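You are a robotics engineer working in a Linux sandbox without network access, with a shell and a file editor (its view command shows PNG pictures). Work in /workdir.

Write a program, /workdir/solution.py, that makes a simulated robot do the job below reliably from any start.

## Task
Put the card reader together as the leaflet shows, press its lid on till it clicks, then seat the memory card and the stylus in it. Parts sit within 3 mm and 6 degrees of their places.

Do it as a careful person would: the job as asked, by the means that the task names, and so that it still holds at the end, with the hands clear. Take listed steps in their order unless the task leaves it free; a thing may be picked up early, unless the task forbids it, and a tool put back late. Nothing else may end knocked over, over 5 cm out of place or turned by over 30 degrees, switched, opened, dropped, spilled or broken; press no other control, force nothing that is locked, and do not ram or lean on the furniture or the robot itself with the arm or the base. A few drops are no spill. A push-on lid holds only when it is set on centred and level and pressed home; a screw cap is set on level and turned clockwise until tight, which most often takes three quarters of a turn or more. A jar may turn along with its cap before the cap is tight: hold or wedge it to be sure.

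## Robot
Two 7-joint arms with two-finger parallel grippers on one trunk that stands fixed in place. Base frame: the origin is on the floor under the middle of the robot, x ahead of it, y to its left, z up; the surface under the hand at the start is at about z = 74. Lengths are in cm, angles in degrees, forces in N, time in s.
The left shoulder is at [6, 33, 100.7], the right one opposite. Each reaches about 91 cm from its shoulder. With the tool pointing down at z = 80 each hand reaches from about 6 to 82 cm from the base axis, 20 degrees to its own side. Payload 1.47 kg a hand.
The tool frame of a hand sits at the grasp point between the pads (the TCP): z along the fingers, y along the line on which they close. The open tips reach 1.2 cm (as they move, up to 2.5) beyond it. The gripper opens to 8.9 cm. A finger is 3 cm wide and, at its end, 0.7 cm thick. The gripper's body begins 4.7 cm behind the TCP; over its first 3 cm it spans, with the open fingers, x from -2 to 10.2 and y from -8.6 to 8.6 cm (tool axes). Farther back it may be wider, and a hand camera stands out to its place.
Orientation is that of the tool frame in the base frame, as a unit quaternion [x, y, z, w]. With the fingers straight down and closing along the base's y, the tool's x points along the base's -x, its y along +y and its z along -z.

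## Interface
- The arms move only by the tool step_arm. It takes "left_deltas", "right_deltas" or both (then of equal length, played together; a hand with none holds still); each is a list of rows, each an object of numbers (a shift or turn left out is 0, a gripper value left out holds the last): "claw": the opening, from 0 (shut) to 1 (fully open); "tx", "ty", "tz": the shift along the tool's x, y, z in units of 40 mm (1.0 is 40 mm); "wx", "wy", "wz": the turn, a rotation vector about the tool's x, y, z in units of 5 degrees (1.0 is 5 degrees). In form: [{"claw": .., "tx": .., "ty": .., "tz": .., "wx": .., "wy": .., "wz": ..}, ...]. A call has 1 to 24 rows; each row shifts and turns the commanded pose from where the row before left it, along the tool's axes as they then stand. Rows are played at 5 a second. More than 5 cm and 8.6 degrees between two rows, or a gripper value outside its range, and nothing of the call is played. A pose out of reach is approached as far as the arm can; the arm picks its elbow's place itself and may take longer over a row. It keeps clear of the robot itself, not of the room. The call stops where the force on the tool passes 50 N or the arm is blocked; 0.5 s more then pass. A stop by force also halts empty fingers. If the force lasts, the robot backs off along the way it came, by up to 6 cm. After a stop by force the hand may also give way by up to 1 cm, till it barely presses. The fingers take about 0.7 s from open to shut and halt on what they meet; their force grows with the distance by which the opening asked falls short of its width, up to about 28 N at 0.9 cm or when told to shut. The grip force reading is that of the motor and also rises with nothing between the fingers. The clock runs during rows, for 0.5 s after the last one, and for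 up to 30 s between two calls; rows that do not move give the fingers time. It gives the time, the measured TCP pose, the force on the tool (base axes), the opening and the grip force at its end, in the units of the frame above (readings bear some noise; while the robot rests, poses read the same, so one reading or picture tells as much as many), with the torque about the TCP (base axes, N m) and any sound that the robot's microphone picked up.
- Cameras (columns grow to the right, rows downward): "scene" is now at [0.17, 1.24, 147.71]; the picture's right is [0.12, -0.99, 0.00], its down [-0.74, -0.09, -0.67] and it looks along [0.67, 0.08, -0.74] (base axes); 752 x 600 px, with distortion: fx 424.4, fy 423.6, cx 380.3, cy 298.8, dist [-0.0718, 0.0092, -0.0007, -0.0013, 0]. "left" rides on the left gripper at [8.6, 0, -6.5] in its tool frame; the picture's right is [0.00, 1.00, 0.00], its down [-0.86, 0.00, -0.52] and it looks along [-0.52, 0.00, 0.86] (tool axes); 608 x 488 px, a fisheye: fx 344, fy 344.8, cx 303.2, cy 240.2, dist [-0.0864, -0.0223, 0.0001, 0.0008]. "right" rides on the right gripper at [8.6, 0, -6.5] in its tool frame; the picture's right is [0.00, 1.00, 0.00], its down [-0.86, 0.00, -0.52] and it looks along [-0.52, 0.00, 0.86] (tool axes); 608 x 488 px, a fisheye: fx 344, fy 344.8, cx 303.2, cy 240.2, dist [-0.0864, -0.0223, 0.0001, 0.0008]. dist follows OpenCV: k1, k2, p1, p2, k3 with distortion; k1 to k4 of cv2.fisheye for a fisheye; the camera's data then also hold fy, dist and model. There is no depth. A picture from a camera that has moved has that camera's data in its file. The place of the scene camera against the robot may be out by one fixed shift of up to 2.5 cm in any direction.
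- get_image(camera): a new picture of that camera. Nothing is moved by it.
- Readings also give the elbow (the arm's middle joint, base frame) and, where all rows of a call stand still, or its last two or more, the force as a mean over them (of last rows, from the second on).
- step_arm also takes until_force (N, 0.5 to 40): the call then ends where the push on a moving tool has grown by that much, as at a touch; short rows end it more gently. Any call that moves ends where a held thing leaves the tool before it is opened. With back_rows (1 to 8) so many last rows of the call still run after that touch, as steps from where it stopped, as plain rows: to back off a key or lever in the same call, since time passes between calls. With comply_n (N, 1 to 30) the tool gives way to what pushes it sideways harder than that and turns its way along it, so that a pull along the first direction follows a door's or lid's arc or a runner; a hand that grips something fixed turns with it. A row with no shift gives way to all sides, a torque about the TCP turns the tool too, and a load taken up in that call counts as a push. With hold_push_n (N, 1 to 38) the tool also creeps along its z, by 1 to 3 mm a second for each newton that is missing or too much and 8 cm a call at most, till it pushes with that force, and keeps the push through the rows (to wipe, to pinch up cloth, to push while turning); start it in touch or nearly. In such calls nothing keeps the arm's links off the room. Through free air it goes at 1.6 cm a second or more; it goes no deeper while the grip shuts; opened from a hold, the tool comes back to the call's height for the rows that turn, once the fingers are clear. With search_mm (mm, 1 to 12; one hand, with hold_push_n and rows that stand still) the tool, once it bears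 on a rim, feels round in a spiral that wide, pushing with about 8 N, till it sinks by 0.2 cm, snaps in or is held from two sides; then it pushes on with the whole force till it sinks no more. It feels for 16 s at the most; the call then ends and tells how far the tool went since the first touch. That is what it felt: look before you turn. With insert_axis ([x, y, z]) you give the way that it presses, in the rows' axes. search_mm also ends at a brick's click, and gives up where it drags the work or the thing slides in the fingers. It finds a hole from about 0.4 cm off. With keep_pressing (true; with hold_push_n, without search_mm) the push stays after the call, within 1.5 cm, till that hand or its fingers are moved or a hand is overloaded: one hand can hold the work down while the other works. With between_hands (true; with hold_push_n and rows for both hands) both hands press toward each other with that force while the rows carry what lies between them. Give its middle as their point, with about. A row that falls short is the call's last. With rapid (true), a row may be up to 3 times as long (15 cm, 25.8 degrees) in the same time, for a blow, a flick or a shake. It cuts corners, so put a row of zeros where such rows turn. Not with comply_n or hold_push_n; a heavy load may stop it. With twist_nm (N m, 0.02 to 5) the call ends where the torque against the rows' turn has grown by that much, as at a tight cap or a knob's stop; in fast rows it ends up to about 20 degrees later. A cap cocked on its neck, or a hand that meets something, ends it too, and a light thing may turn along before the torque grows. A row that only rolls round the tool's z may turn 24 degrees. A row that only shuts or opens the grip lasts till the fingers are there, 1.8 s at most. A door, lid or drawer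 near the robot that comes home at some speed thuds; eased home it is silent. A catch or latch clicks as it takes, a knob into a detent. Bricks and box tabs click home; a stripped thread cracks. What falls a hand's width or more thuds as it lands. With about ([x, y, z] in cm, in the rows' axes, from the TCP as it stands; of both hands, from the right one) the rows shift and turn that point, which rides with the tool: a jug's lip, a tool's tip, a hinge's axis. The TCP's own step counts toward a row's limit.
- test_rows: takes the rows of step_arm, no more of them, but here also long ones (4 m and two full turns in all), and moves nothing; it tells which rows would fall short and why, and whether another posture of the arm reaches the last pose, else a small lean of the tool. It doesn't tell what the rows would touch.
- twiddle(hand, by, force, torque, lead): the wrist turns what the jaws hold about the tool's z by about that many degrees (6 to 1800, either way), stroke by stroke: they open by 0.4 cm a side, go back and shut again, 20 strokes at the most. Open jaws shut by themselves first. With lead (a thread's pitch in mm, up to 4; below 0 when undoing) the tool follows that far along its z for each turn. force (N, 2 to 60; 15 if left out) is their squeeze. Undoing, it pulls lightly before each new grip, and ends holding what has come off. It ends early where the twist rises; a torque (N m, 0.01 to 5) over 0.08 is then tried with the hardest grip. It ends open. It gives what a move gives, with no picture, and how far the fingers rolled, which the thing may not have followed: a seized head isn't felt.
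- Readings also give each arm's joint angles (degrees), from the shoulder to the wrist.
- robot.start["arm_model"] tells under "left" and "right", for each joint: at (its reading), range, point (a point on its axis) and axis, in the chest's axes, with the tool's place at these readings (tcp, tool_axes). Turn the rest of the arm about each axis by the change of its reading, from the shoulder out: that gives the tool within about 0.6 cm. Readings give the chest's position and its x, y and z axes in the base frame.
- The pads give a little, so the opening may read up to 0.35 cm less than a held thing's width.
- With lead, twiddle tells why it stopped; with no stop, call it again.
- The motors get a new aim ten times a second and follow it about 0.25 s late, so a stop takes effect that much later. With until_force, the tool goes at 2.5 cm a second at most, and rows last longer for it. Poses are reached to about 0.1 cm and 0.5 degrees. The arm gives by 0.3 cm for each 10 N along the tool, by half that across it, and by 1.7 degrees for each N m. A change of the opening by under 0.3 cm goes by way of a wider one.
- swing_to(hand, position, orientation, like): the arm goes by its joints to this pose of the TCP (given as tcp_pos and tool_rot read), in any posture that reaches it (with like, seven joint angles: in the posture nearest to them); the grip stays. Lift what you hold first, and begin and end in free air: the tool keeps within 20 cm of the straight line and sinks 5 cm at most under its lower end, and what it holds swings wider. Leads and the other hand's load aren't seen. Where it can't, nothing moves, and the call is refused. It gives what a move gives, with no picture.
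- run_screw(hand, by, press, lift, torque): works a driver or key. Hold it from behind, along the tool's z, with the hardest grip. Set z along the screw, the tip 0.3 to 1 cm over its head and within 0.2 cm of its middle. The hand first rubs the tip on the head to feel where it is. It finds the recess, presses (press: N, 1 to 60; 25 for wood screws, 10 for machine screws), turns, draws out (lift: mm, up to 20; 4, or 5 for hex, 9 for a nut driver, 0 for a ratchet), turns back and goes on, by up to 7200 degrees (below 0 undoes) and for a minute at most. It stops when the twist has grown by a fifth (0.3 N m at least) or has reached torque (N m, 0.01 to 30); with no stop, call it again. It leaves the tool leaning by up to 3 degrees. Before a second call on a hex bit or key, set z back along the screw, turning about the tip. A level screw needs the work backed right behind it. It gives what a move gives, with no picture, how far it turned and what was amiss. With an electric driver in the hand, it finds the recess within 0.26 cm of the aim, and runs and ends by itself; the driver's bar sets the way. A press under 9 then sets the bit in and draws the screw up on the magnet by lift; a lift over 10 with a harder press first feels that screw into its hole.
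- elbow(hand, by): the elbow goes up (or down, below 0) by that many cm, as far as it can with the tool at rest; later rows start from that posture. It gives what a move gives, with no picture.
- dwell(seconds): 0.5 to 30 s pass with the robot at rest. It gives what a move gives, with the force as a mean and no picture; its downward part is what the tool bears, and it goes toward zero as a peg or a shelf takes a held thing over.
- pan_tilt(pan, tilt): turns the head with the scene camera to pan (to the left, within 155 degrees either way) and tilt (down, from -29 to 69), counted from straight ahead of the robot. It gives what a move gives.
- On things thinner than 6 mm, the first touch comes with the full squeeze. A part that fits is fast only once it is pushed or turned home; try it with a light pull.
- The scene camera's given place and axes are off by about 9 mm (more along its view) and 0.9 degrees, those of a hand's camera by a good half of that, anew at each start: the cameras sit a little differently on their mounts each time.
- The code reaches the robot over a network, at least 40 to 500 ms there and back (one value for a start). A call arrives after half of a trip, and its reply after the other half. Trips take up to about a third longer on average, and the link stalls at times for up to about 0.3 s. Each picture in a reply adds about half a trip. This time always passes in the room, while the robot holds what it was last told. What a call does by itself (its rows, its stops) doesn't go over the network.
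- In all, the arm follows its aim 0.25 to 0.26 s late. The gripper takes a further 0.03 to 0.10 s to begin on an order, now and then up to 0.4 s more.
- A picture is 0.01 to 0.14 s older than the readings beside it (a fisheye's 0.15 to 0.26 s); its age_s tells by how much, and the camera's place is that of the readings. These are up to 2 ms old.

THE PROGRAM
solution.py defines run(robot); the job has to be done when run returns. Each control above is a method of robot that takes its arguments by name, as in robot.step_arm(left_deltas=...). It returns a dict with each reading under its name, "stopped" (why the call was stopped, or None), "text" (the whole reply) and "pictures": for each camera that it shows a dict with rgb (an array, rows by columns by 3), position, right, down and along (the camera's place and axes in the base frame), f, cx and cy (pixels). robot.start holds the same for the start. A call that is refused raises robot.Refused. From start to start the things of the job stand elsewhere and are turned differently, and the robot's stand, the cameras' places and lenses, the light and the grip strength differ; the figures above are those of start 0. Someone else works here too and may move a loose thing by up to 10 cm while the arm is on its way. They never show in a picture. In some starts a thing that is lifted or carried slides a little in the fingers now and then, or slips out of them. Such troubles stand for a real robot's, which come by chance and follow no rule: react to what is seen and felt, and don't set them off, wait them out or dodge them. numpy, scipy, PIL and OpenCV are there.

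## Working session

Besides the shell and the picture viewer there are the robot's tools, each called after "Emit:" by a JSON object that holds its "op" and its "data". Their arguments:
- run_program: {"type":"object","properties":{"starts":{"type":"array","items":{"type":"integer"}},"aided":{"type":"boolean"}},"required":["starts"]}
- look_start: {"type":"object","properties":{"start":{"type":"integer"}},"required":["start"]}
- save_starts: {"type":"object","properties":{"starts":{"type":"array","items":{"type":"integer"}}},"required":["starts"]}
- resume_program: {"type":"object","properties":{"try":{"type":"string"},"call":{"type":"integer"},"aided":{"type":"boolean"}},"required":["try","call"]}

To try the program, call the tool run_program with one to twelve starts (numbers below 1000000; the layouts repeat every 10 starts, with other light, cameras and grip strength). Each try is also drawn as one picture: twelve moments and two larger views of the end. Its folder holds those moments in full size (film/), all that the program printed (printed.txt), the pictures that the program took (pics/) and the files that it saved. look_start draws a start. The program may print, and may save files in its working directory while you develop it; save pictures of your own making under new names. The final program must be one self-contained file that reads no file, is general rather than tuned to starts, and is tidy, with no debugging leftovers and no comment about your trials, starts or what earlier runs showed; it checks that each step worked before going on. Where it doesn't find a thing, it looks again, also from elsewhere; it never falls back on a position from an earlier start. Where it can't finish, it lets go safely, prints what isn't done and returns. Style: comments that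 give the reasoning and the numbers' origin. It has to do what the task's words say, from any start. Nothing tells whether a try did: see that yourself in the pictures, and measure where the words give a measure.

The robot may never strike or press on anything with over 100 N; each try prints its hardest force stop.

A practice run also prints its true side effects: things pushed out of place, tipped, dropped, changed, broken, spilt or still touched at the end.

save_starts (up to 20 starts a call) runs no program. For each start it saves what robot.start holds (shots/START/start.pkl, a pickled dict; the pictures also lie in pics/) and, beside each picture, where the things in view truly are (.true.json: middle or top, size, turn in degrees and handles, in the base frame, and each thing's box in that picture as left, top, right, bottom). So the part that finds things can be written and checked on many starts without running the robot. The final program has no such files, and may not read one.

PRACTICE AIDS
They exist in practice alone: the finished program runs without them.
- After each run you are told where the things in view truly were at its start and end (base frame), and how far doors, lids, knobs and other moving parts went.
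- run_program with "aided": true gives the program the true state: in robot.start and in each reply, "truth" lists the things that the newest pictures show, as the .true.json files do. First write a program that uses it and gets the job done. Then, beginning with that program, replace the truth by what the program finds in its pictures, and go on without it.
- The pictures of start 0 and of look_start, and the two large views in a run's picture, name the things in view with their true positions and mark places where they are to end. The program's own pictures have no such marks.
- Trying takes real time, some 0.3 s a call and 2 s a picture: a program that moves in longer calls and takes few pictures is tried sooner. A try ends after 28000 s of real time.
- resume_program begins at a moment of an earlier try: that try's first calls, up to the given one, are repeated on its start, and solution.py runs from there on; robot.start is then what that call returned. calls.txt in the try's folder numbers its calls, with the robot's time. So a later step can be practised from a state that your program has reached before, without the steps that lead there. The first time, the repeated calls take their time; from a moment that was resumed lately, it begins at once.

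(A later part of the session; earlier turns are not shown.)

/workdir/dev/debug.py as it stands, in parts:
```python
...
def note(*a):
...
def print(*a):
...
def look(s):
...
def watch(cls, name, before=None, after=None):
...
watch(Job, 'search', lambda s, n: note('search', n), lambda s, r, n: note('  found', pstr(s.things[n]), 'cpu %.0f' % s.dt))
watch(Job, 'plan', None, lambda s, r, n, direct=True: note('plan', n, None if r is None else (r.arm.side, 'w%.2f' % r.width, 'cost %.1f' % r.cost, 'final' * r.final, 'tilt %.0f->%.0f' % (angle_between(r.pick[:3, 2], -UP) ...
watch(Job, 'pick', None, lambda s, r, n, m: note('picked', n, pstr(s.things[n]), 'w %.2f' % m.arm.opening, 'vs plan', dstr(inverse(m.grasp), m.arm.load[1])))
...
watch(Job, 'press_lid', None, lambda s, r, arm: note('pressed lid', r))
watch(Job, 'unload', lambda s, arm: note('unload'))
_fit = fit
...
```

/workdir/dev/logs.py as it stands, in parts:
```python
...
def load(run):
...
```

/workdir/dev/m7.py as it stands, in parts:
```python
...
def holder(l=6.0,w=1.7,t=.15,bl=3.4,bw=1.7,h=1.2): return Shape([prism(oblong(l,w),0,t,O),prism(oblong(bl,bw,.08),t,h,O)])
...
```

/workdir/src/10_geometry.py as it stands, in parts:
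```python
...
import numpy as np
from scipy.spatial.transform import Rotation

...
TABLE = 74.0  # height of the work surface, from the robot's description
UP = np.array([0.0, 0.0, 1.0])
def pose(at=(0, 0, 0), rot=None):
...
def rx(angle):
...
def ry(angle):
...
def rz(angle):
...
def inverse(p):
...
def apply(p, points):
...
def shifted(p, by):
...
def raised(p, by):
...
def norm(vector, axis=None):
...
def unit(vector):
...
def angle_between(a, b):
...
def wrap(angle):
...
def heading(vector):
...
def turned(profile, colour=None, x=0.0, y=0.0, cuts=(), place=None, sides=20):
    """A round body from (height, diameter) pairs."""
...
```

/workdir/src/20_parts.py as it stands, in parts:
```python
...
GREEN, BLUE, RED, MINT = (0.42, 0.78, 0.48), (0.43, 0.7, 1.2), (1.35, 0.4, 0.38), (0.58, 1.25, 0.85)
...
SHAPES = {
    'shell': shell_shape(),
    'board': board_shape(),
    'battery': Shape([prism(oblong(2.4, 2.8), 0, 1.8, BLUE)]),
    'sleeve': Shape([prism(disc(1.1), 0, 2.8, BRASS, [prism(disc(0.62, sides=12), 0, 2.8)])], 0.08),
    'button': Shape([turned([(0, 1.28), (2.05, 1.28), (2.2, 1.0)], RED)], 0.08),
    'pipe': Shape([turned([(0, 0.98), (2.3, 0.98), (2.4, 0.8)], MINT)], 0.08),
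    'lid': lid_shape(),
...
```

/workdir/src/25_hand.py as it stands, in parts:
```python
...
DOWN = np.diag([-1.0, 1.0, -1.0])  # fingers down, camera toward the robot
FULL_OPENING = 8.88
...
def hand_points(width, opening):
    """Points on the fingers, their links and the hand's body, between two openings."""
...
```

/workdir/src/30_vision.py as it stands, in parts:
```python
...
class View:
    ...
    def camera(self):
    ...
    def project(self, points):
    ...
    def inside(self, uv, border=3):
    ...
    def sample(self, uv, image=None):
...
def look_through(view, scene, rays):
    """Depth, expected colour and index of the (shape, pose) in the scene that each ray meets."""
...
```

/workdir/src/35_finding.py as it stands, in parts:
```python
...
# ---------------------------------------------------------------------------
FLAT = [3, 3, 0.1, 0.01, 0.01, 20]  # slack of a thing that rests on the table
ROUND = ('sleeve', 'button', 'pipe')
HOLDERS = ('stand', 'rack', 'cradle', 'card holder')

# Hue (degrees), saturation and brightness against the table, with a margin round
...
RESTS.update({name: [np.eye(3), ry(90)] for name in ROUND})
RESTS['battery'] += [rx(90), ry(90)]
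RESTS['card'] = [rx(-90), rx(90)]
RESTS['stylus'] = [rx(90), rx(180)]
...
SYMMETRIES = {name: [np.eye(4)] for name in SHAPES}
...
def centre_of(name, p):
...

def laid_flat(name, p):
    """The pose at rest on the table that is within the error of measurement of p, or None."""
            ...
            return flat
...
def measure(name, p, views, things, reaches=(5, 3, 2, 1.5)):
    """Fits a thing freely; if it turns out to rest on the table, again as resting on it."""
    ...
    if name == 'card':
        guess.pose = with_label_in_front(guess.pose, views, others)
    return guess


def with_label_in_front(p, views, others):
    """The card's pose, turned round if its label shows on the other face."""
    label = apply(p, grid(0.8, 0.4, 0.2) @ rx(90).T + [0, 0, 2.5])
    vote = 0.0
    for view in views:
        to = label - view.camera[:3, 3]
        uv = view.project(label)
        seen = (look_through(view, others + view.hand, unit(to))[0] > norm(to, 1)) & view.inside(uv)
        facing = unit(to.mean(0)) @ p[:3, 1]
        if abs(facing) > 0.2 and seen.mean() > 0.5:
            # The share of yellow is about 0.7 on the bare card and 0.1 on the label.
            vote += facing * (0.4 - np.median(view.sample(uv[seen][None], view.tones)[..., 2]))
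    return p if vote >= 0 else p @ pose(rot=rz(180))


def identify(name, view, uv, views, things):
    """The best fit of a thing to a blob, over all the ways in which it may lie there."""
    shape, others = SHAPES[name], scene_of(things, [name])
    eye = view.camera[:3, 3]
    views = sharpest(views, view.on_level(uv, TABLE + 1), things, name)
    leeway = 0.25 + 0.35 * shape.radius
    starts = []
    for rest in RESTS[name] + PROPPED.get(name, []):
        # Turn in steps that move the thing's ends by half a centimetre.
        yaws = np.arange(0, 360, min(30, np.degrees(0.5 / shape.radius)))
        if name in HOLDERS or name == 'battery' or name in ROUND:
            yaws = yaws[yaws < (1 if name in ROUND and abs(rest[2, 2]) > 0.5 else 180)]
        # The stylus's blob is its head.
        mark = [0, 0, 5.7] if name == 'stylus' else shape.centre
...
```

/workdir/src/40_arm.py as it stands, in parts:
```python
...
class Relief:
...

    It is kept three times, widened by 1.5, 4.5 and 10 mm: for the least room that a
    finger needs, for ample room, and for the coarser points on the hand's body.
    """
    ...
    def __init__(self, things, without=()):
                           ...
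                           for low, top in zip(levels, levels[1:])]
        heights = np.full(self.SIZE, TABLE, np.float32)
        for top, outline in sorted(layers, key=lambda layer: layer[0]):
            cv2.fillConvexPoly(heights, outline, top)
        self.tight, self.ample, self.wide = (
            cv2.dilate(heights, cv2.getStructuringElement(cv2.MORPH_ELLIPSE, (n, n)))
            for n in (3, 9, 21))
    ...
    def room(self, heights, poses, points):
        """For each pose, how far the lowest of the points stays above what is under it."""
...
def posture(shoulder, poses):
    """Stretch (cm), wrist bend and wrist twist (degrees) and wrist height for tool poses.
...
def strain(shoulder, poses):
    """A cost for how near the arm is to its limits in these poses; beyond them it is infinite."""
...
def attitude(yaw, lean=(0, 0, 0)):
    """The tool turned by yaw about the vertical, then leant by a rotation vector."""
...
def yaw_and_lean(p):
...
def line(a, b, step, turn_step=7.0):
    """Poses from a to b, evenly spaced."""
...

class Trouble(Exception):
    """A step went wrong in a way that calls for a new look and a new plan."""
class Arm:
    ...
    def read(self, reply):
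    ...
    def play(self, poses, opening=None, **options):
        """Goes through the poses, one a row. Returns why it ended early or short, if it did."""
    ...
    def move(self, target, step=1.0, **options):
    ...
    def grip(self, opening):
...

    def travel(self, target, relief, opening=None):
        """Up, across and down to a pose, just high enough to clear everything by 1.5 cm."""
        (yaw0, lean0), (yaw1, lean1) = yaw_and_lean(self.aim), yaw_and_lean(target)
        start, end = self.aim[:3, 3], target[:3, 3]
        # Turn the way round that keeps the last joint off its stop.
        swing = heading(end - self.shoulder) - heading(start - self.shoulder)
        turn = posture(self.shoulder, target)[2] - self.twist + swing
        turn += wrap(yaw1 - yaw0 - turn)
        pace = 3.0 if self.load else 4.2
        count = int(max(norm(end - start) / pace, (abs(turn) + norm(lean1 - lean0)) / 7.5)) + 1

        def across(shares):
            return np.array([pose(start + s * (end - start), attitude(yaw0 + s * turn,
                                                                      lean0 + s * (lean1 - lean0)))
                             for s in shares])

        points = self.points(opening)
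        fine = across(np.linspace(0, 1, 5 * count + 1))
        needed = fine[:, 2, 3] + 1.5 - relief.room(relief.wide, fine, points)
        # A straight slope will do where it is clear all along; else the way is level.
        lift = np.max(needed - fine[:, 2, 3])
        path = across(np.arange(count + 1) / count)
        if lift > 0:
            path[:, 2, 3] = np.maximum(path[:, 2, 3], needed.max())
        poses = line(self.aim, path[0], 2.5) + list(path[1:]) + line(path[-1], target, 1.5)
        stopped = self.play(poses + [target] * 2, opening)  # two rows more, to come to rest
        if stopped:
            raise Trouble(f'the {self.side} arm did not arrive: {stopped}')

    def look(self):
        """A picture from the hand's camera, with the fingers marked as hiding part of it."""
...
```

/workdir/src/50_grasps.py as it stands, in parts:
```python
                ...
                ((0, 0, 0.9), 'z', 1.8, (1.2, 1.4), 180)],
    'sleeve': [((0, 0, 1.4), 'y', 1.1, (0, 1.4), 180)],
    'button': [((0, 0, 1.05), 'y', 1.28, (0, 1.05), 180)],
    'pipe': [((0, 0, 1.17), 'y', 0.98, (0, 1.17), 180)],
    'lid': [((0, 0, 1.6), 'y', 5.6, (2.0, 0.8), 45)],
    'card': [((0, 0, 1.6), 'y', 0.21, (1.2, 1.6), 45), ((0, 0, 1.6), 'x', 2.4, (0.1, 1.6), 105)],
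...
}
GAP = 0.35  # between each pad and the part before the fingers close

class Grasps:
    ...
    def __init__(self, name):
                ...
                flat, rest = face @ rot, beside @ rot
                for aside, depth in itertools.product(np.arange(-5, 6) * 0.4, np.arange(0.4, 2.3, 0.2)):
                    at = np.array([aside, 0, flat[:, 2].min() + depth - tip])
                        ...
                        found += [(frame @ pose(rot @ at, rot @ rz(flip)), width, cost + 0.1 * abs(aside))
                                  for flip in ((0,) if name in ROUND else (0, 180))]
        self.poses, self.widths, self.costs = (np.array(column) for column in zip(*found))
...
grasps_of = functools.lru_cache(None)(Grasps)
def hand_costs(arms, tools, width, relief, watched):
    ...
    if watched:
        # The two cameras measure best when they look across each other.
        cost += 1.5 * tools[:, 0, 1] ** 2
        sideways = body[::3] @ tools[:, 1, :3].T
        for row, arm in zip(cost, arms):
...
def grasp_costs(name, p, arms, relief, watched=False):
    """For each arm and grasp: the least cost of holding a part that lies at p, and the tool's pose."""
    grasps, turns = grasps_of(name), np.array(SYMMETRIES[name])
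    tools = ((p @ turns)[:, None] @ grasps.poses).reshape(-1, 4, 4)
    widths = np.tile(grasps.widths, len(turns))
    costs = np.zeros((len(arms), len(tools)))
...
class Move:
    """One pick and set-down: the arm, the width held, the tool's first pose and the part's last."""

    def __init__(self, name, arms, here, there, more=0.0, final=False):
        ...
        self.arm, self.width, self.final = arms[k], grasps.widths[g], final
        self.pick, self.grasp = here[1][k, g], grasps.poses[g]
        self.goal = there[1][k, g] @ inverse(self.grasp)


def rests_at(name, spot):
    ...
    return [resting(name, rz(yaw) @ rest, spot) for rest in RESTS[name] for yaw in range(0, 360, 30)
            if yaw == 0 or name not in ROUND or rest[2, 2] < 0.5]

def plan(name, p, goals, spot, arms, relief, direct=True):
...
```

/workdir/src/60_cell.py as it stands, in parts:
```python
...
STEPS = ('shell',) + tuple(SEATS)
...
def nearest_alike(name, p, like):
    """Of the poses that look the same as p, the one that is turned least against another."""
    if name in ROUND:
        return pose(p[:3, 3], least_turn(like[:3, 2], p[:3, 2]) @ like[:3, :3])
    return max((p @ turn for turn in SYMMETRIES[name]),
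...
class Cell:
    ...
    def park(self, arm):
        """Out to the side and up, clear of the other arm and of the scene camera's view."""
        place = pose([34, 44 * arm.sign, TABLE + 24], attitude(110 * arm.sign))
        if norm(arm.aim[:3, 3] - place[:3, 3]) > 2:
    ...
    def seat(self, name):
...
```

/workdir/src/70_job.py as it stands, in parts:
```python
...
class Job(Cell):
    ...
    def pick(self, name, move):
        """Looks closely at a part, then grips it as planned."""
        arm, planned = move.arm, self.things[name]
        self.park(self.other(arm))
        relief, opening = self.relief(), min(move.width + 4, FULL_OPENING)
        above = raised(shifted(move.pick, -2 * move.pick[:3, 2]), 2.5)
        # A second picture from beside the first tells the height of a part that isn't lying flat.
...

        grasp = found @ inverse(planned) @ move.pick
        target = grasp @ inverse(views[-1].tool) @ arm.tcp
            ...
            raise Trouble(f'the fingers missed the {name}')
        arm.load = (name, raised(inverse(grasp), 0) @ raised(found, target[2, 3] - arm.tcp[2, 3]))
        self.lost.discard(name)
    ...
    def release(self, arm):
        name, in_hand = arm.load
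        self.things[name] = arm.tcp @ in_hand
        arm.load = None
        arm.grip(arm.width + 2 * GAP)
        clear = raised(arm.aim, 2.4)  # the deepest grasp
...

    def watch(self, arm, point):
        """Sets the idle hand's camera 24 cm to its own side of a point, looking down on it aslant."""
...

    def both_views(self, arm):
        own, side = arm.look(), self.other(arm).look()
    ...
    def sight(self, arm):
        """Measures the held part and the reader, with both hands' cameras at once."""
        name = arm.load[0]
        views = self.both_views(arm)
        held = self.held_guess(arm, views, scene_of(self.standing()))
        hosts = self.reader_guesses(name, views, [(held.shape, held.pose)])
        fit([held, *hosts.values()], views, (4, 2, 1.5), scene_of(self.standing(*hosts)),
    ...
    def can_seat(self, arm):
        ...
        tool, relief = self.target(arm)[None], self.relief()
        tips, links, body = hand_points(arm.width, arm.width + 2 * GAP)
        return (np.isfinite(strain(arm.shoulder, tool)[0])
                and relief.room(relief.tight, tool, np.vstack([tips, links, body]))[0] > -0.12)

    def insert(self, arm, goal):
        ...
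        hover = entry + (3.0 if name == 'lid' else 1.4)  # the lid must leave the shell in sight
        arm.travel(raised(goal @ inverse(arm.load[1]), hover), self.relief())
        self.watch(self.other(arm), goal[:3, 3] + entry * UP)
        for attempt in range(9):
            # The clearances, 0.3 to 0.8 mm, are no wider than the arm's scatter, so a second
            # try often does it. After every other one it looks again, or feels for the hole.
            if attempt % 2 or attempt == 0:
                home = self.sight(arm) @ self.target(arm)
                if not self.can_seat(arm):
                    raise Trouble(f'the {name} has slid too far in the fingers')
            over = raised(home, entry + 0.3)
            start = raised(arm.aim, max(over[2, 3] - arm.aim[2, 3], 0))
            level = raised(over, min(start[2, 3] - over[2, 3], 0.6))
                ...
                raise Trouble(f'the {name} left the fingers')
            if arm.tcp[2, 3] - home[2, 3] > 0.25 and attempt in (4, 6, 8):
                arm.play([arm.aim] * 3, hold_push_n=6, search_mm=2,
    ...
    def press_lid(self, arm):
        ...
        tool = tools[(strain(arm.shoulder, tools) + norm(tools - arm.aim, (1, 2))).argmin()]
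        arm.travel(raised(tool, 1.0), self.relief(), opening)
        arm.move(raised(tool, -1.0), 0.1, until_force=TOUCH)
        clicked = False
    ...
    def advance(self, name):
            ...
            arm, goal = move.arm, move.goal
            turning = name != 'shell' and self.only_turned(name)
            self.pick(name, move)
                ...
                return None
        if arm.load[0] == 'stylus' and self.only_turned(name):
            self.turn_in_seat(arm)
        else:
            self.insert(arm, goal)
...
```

View /tmp/a.png

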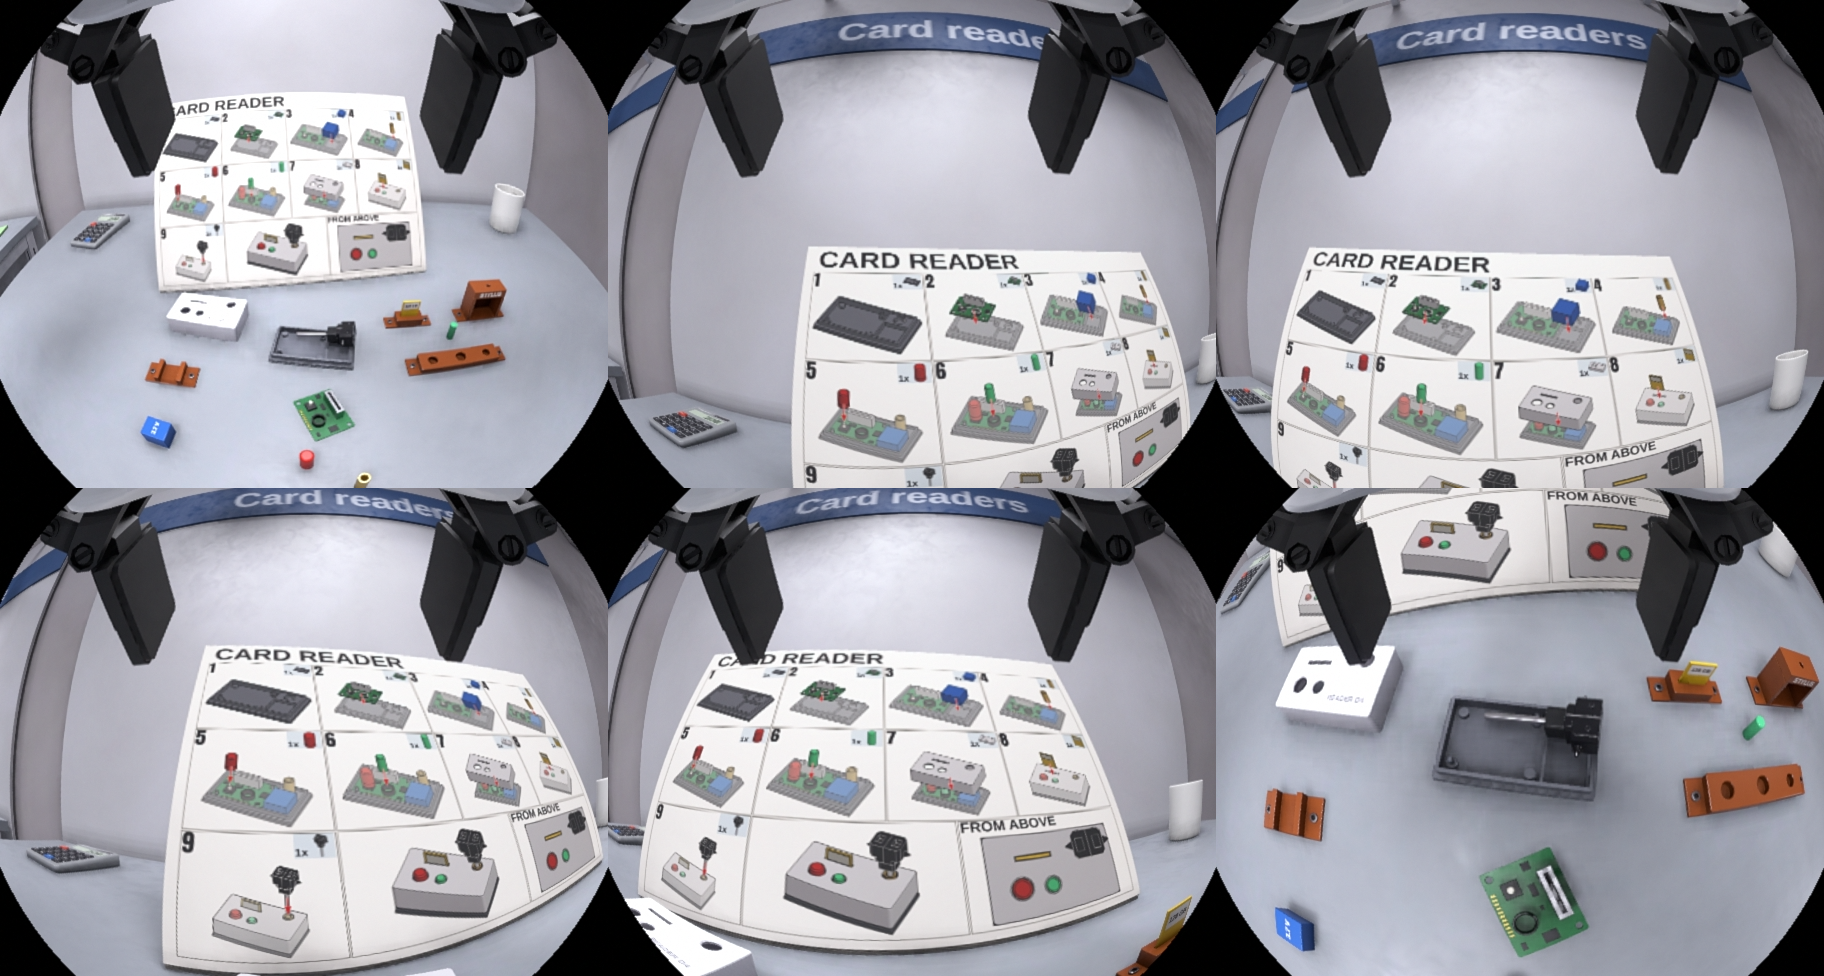

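```bash
cd /workdir && python - <<'EOF'
def edit(p,*pairs):
    s=open(p).read()
    for a,b in pairs:
        assert s.count(a)==1,(p,a,s.count(a))
        s=s.replace(a,b)
    open(p,'w').write(s)
open('dev/ed.py','w').write('''def edit(p,*pairs):
    p='/workdir/src/'+p if '/' not in p else p
    s=open(p).read()
    for a,b in pairs:
        assert s.count(a)==1,(p,a,s.count(a))
        s=s.replace(a,b)
    open(p,'w').write(s)
def between(p,a,b,new):
    p='/workdir/src/'+p if '/' not in p else p
    s=open(p).read();assert s.count(a)==1,(a,s.count(a));i=s.index(a);j=s.index(b,i+1) if b else len(s)
    open(p,'w').write(s[:i]+new+s[j:])
''')
EOF
cd dev && python - <<'EOF'
from ed import *
edit('10_geometry.py',("from scipy.spatial.transform import Rotation","from scipy.spatial import KDTree\nfrom scipy.spatial.transform import Rotation"))
edit('20_parts.py',("turned([(0, 0.98), (2.3, 0.98), (2.4, 0.8)], MINT)","turned([(0, 0.8), (0.1, 0.98), (2.3, 0.98), (2.4, 0.8)], MINT)"))
edit('35_finding.py',
("FLAT = [3, 3, 0.1, 0.01, 0.01, 20]","FLAT = [3, 3, 0.01, 0.01, 0.01, 20]"),
("ROUND = ('sleeve', 'button', 'pipe')\n","ROUND = ('sleeve', 'button', 'pipe')\nREVERSIBLE = ('sleeve', 'pipe')  # both ends are alike\n"),
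("RESTS['battery'] += [rx(90), ry(90)]\n","RESTS['button'] += [rx(180)]\nRESTS['battery'] += [rx(90), ry(90)]\n"),
('''def laid_flat(name, p):''','''def end_over_end(name, p):
    return p @ pose(2 * SHAPES[name].centre, rx(180))


def laid_flat(name, p):'''),
('''        guess.pose = with_label_in_front(guess.pose, views, others)
    return guess
''','''        guess.pose = with_label_in_front(guess.pose, views, others)
    elif name == 'button':
        guess.pose = with_bore_at_foot(guess.pose, views, others)
    elif name in REVERSIBLE and guess.pose[2, 2] < 0:
        guess.pose = end_over_end(name, guess.pose)
    return guess


def with_bore_at_foot(p, views, others):
    """The button's pose, reversed if its seam, 5.5 mm from the bored end, shows at the other."""
    def seam(q):
        strength = []
        for view in views:
            eye = apply(inverse(q), view.camera[:3, 3])
            around = np.radians(heading(eye) + np.linspace(-45, 45, 19))
            z, around = np.meshgrid(np.linspace(0.3, 0.8, 21), around, indexing='ij')
            points = apply(q, np.stack([0.64 * np.cos(around), 0.64 * np.sin(around), z], -1))
            to = points[10] - view.camera[:3, 3]
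            uv = view.project(points)
            seen = (look_through(view, others + view.hand, unit(to))[0] > norm(to, 1) + 0.3)
            seen &= view.inside(uv[10])
            if seen.mean() > 0.5:
                light = view.sample(uv)[:, seen, 0]
                # A line 1 mm darker or lighter than both its sides, within 1.5 mm of its place.
                ridge = 2 * light[4:-4] - light[:-8] - light[8:]
                strength.append(np.abs(ridge / light[4:-4]).mean(1).max() / norm(eye))
        return sum(strength)

    # Standing on its bore is how it comes, so only a plain seam overturns that.
    other = end_over_end('button', p)
    return other if seam(other) > seam(p) * (1.6 if p[2, 2] > 0.7 else 1.1) else p
'''))
between('40_arm.py',"    def travel(self, target, relief, opening=None):","    def look(self):",'''    def travel(self, target, relief, opening=None):
        """Goes to a pose, over all that stands in the way."""
        def swing(a, b):
            return heading(b - self.shoulder) - heading(a - self.shoulder)

        def toll(way):
            way = np.array(way)
            return way[:, 2, 3].max() + 100 * (posture(self.shoulder, way)[0] > 64.4).mean()

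        start, end, points = self.aim[:3, 3], target[:3, 3], self.points(opening)
        (yaw0, lean0), (yaw1, lean1) = yaw_and_lean(self.aim), yaw_and_lean(target)
        pace = 3.0 if self.load else 4.2
        # Turn the way round that keeps the last joint off its stop.
        turn = posture(self.shoulder, target)[2] - self.twist + swing(start, end)
        turn += wrap(yaw1 - yaw0 - turn)
        way = leg(self.aim, target, turn, pace, relief, points)
        if toll(way) > max(start[2], end[2]) + 8:
            # The camera would swing over something tall: draw back, and turn where there is room.
            near = np.array([46, (start[1] + end[1]) / 2, TABLE + 12])
            first, last = swing(start, near), swing(near, end)
            stops = [self.aim, pose(near, attitude(yaw0 + first, lean0)),
                     pose(near, attitude(yaw1 - last, lean1)), target]
            detour = [p for a, b, by in zip(stops, stops[1:], (first, turn - first - last, last))
                      for p in leg(a, b, by, pace, relief, points)]
            way = min(way, detour, key=toll)
        stopped = self.play(way + [target] * 2, opening)  # two rows more, to come to rest
        if stopped:
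            raise Trouble(f'the {self.side} arm did not arrive: {stopped}')

''')
edit('40_arm.py',('''class Trouble(Exception):''','''def leg(a, b, turn, pace, relief, points):
    """Poses from a to b: up, across and down, just high enough for the points to clear all by 1.5 cm."""
    (yaw0, lean0), (_, lean1) = yaw_and_lean(a), yaw_and_lean(b)
    start, shift = a[:3, 3], (b - a)[:3, 3]
    count = int(max(norm(shift) / pace, (abs(turn) + norm(lean1 - lean0)) / 7.5)) + 1
    fine = np.array([pose(start + s * shift, attitude(yaw0 + s * turn, lean0 + s * (lean1 - lean0)))
                     for s in np.linspace(0, 1, 5 * count + 1)])
    needed = fine[:, 2, 3] + 1.5 - relief.room(relief.wide, fine, points)
    path = fine[::5].copy()
    # A straight slope will do where it is clear all along; else the way is level.
    if (needed > fine[:, 2, 3]).any():
        path[:, 2, 3] = np.maximum(path[:, 2, 3], needed.max())
    return line(a, path[0], 2.5) + list(path[1:]) + line(path[-1], b, 1.5)


class Trouble(Exception):'''),
('''    It is kept three times, widened by 1.5, 4.5 and 10 mm: for the least room that a
''','''    It is also kept widened by 1.5, 4.5 and 10 mm: for the least room that a
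'''),
('''        heights = np.full(self.SIZE, TABLE, np.float32)
        for top, outline in sorted(layers, key=lambda layer: layer[0]):
            cv2.fillConvexPoly(heights, outline, top)
''','''        self.bare = np.full(self.SIZE, TABLE, np.float32)
        for top, outline in sorted(layers, key=lambda layer: layer[0]):
            cv2.fillConvexPoly(self.bare, outline, top)
'''),
("cv2.dilate(heights, cv2","cv2.dilate(self.bare, cv2"))
edit('50_grasps.py',
("    'sleeve': [((0, 0, 1.4), 'y', 1.1, (0, 1.4), 180)],\n","    'sleeve': [((0, 0, 1.4), 'y', 1.1, (0, 1.4), 180), ((0, 0, 1.4), 'z', 2.8, (0.35, 0.5), 0)],\n"),
("    'button': [((0, 0, 1.05), 'y', 1.28, (0, 1.05), 180)],\n","    'button': [((0, 0, 1.05), 'y', 1.28, (0, 1.05), 180), ((0, 0, 1.1), 'z', 2.2, (0.35, 0.45), 0)],\n"),
("    'pipe': [((0, 0, 1.17), 'y', 0.98, (0, 1.17), 180)],\n","    'pipe': [((0, 0, 1.2), 'y', 0.98, (0, 1.1), 180), ((0, 0, 1.2), 'z', 2.4, (0.3, 0.35), 0)],\n"),
("itertools.product(np.arange(-5, 6) * 0.4, np.arange(0.4, 2.3, 0.2)):","itertools.product(np.arange(-5, 6) * 0.4, DEPTHS):"),
("GAP = 0.35 ","DEPTHS = np.r_[0.28, 0.36, np.arange(0.5, 2.4, 0.18)]  # of the finger tips past a face's near edge\nGAP = 0.35 "),
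("for flip in ((0,) if name in ROUND else (0, 180))]","for flip in ((0,) if name in ROUND and axis == 'y' else (0, 180))]"),
('''    grasps, turns = grasps_of(name), np.array(SYMMETRIES[name])
    tools = ((p @ turns)[:, None] @ grasps.poses).reshape(-1, 4, 4)
''','''    grasps, turns = grasps_of(name), p @ np.array(SYMMETRIES[name])
    if name in REVERSIBLE and abs(p[2, 2]) < 0.7:
        turns = np.vstack([turns, end_over_end(name, turns)])
    tools = (turns[:, None] @ grasps.poses).reshape(-1, 4, 4)
'''),
('''        # The two cameras measure best when they look across each other.
        cost += 1.5 * tools[:, 0, 1] ** 2
''','''        # It looks best along the line on which these fingers close.
        cost += 0.7 * tools[:, 0, 1] ** 2
'''),
('''    """One pick and set-down: the arm, the width held, the tool's first pose and the part's last."""''',
 '''    """One pick and set-down: the arm, the grasp and its width, the part's first and last pose."""'''),
('''        self.pick, self.grasp = here[1][k, g], grasps.poses[g]
        self.goal = there[1][k, g] @ inverse(self.grasp)
''','''        self.grasp = grasps.poses[g]
        self.start, self.goal = (end[1][k, g] @ inverse(self.grasp) for end in (here, there))
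'''))
edit('60_cell.py',
('''    if name in ROUND:
        return pose(''','''    if name in REVERSIBLE and p[:3, 2] @ like[:3, 2] < 0:
        p = end_over_end(name, p)
    if name in ROUND:
        return pose('''),
("place = pose([34, 44 * arm.sign, TABLE + 24]","place = pose([39, 47 * arm.sign, TABLE + 24]"))
edit('70_job.py',
("        arm, planned = move.arm, self.things[name]\n","        arm, planned, tool = move.arm, move.start, move.start @ move.grasp\n"),
("above = raised(shifted(move.pick, -2 * move.pick[:3, 2]), 2.5)","above = raised(shifted(tool, -2 * tool[:3, 2]), 2.5)"),
("grasp = found @ inverse(planned) @ move.pick","grasp = found @ move.grasp"),
("raised(inverse(grasp), 0) @ raised(found,","inverse(grasp) @ raised(found,"),
('''        self.things[name] = arm.tcp @ in_hand
        arm.load = None
        arm.grip(''','''        self.things[name] = arm.tcp @ in_hand
        arm.load = None
        arm.grip('''),
('''        tips, links, body = hand_points(arm.width, arm.width + 2 * GAP)
        return (np.isfinite(strain(arm.shoulder, tool)[0])
                and relief.room(relief.tight, tool, np.vstack([tips, links, body]))[0] > -0.12)
''','''        points = np.vstack(hand_points(arm.width, arm.width))
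        stretch, _, twist, _ = posture(arm.shoulder, tool[0])
        return stretch < 64.4 and abs(twist) < 165 and relief.room(relief.bare, tool, points)[0] > -0.15
'''),
('''        arm.travel(raised(goal @ inverse(arm.load[1]), hover), self.relief())
        self.watch(self.other(arm), goal[:3, 3] + entry * UP)
        for attempt in range(9):
''','''        home = goal @ inverse(arm.load[1])
        self.park(self.other(arm))
        arm.travel(raised(home, hover), self.relief())
        self.watch(arm, home, goal[:3, 3] + entry * UP)
        for attempt in range(9):
'''),
('''            if attempt % 2 or attempt == 0:
                home = self.sight(arm) @ self.target(arm)
''','''            if attempt % 2 == 0:
                arm.play(line(arm.aim, raised(home, hover), 0.4) + [raised(home, hover)] * 2)
                home = self.sight(arm) @ self.target(arm)
'''),
('''                    raise Trouble(f'the {name} has slid too far in the fingers')
''','''                    raise Trouble(f'the {name} has slid too far in the fingers')
                self.watch(arm, home, goal[:3, 3] + entry * UP)
'''),
("attempt in (4, 6, 8):","attempt in (3, 5, 7):"),("for attempt in range(9):","for attempt in range(8):"),
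('''        name = arm.load[0]
        arm.travel(raised(goal @ inverse(arm.load[1]), 1.5), self.relief())
''','''        name = arm.load[0]
        self.park(self.other(arm))
        arm.travel(raised(goal @ inverse(arm.load[1]), 1.5), self.relief())
'''),
('''        arm.travel(raised(tool, 1.0), self.relief(), opening)
''','''        self.watch(arm, tool, self.things['lid'][:3, 3] + UP)
        arm.travel(raised(tool, 1.0), self.relief(), opening)
'''),
('''        if arm.load[0] == 'stylus' and self.only_turned(name):
            self.turn_in_seat(arm)
''','''        if self.only_turned(name):
            self.turn_in_seat(arm)
            self.watch(arm, arm.aim, centre_of(name, self.things[name]))
'''),
("turning = name != 'shell' and self.only_turned(name)","turning = self.only_turned(name)"))
between('70_job.py',"    def watch(self, arm, point):","    def both_views",'''    def watch(self, holder, tool, point):
        """Sets the idle hand's camera to look aslant at a point, where the holder goes to a pose.

        The holder's own camera can't tell how a part slides or pivots between the pads;
        this one can, if it looks partly along the line on which they close.
        """
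        arm, relief = self.other(holder), self.relief()
        points = arm.points(FULL_OPENING)
        body = holder.points(min(holder.width + 4, FULL_OPENING))
        busy = np.vstack([apply(p, body) for p in (holder.aim, tool, raised(tool, 4))])
        tree, screen = KDTree(busy), KDTree(busy[norm(busy - point, 1) > 6])
        options = []
        for bearing, distance in itertools.product(range(30, 166, 15), (24, 28, 33)):
            rot = rz(bearing * arm.sign + 180) @ ry(-32) @ DOWN
            eye, _, along = (pose(rot=rot) @ arm.camera_on_tool)[:3, [3, 1, 2]].T
            place = pose(point - distance * along - eye, rot)
            place = raised(place, max(1.5 - relief.room(relief.wide, place[None], points)[0], 0))
            sight = point - np.linspace(4, distance, 15)[:, None] * along
            cost = (strain(arm.shoulder, place) + (distance - 24) / 5 + abs(bearing - 100) / 100
                    + 6 * max(0.65 - abs(along @ tool[:3, 1]), 0)
                    + 3 * (screen.query(sight)[0].min() < 2)
                    - (norm(place[:3, 3] - arm.aim[:3, 3]) < 1.5))
            # The points lie up to 3 cm apart, so 4 cm between them leave about 3 cm of air.
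            if tree.query(apply(place, points))[0].min() > 4 and np.isfinite(cost):
                options.append((cost, place))
        if not options:
            raise Trouble('the other hand has no place to look on from')
        place = min(options, key=lambda option: option[0])[1]
        if norm(place[:3, 3] - arm.aim[:3, 3]) > 1.5:
            if norm(arm.aim[:3, 3] - point) < 25:  # not straight past the holder
                self.park(arm)
            arm.travel(place, relief, FULL_OPENING)

''')
edit('/workdir/dev/debug.py',("angle_between(r.pick[:3, 2], -UP)","angle_between((r.start @ r.grasp)[:3, 2], -UP)"),
("watch(Job, 'unload'","watch(Job, 'watch', None, lambda s, r, h, tool, pt: note(' watcher', s.other(h).aim[:3, 3] - pt, 'tool y', tool[:3, 1], 'twist %.0f %.0f' % (h.twist, s.other(h).twist)))\nwatch(Job, 'unload'"))
EOF
cd /workdir; cat > dev/t19.py <<'EOF'
from logs import *
V,C=load('009_start6')
for ns,k in (((157,159),159),((185,187),187),((200,202),202),((198,),202),((125,127),127),((153,155),159),((178,182),187)):
    vs=[V[n] for n in ns];th=V[k].things
    p=measure('button',th['button'],vs,th,(8,4,2,1.5)).pose
    print(ns,p[:3,2],[np.round(with_bore_at_foot(q,vs,[])[:3,2]@p[:3,2]) for q in (p,end_over_end('button',p))], 'bore dir in image',vs[-1].project(p[:3,3])-vs[-1].project(centre_of('button',p)))
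EOF
python dev/t19.py
```

```text
(157, 159) [ 0.088 -0.988 -0.129] [np.float64(1.0), np.float64(1.0)] bore dir in image [-0.084 19.132]
(185, 187) [-0.5    0.866  0.   ] [np.float64(1.0), np.float64(1.0)] bore dir in image [  0.304 -21.901]
(200, 202) [0.495 0.869 0.   ] [np.float64(1.0), np.float64(1.0)] bore dir in image [  0.193 -20.968]
(198,) [ 0.487  0.874 -0.   ] [np.float64(1.0), np.float64(1.0)] bore dir in image [  0.049 -22.846]
(125, 127) [0. 0. 1.] [np.float64(1.0), np.float64(1.0)] bore dir in image [ -0.023 -11.315]
(153, 155) [ 0.075 -0.997 -0.   ] [np.float64(1.0), np.float64(1.0)] bore dir in image [-0.798 11.412]
(178, 182) [-0.492  0.87   0.   ] [np.float64(1.0), np.float64(1.0)] bore dir in image [ 8.189 14.783]
```

```bash
cd /workdir && sed -i 's/name not in ROUND or rest\[2, 2\] < 0.5\]/name not in ROUND or abs(rest[2, 2]) < 0.5]/' src/50_grasps.py && cat > dev/t8.py <<'EOF'
from tools import *
class A:
    def __init__(s,side): s.side=side;s.sign=1 if side=='left' else -1;s.shoulder=np.array([6,33*s.sign,100.7]);s.load=None
def fake(things,seated=()):
    j=Job.__new__(Job);j.arms=[A('left'),A('right')];j.things=dict(things);j.lost=set();j.seated=list(seated);return j
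def show(n,r): print('  ',n, None if r is None else (r.arm.side, 'w%.2f' % r.width, 'cost %.1f' % r.cost, 'final' * r.final, 'tilt %.0f->%.0f' % (angle_between((r.start@r.grasp)[:3, 2], -UP), angle_between((r.goal @ r.grasp)[:3, 2], -UP)), 'grasp',r.grasp[:3,3].round(2),'tool x,y at goal',(r.goal@r.grasp)[:2,0].round(1),(r.goal@r.grasp)[:2,1].round(1)))
if __name__=='__main__':
  for s in map(int,sys.argv[1].split(',')):
    j=fake(pickle.load(open(f'dev/things{s}.pkl','rb')));print('==',s)
    for n in STEPS:
        for k in range(5):
            t0=time.time()
            d,near=(j.neighbours(n)+[(np.inf,None)])[0]
            m=None if n=='shell' and d<.1 else j.plan(n);w=n
            if m is None and d<6: w=near;m=j.plan(near,False)
            show(n+('' if w==n else ' aside '+w),m)
            if m is None: break
            j.things[w]=m.goal
            if w==n and m.final: break
        if n!='shell': j.things[n]=j.seat(n)
        j.seated.append(n)
EOF
export OMP_NUM_THREADS=1; python dev/t5.py 5 | cut -c1-110; /usr/bin/time -v python dev/t8.py 0,3,8 2>&1 | grep -v "^\s[A-LN-Z]"
```

```text
== 5 leaflet [0.422 0.055] 0.6 5.8
recal 4.1s [ 0.07 -0.04  0.   -0.07 -0.29  0.03] [-0.03  0.1  -0.    0.52  0.16  0.02]
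lid      [ 0.02 -0.    0.  ] [-0.02 -0.03  0.  ] yaw 106/106 tilt 0/0 agr 0.58 6.8s 
battery  [-0.05  0.04  0.  ] [-0.04 -0.03  0.  ] yaw 134/-46 tilt 0/0 agr 0.72 1.7s 
board    [ 0.13 -0.14 -0.01] [-0.   -0.02 -0.01] yaw -93/-93 tilt 0/0 agr 0.66 2.3s 
button   [ 0.14 -0.04 -0.  ] [ 0.01 -0.01  0.  ] yaw 11/54 tilt 0/0 agr 0.98 1.3s 
pipe     [ 0.1  -0.14 -0.  ] [-0.02 -0.05  0.  ] yaw -5/-160 tilt 0/0 agr 0.79 0.6s 
card     [ 0.12 -0.13 -0.  ] [ 0.03 -0.04 -0.13] yaw -90/-90 tilt 1/0 agr 0.94 0.1s free
sleeve   [ 0.07 -0.14  0.  ] [-0.08 -0.   -0.  ] yaw 7/-142 tilt 0/0 agr 0.75 0.8s 
stylus   [ 0.09 -0.16  0.26] [ 0.01 -0.1   0.09] yaw 147/146 tilt 82/79 agr 0.59 6.9s free
shell    [ 0.13 -0.12  0.05] [ 0.03 -0.01  0.05] yaw -86/-86 tilt 0/0 agr 0.77 3.2s 
bash: line 119: /usr/bin/time: No such file or directory
```

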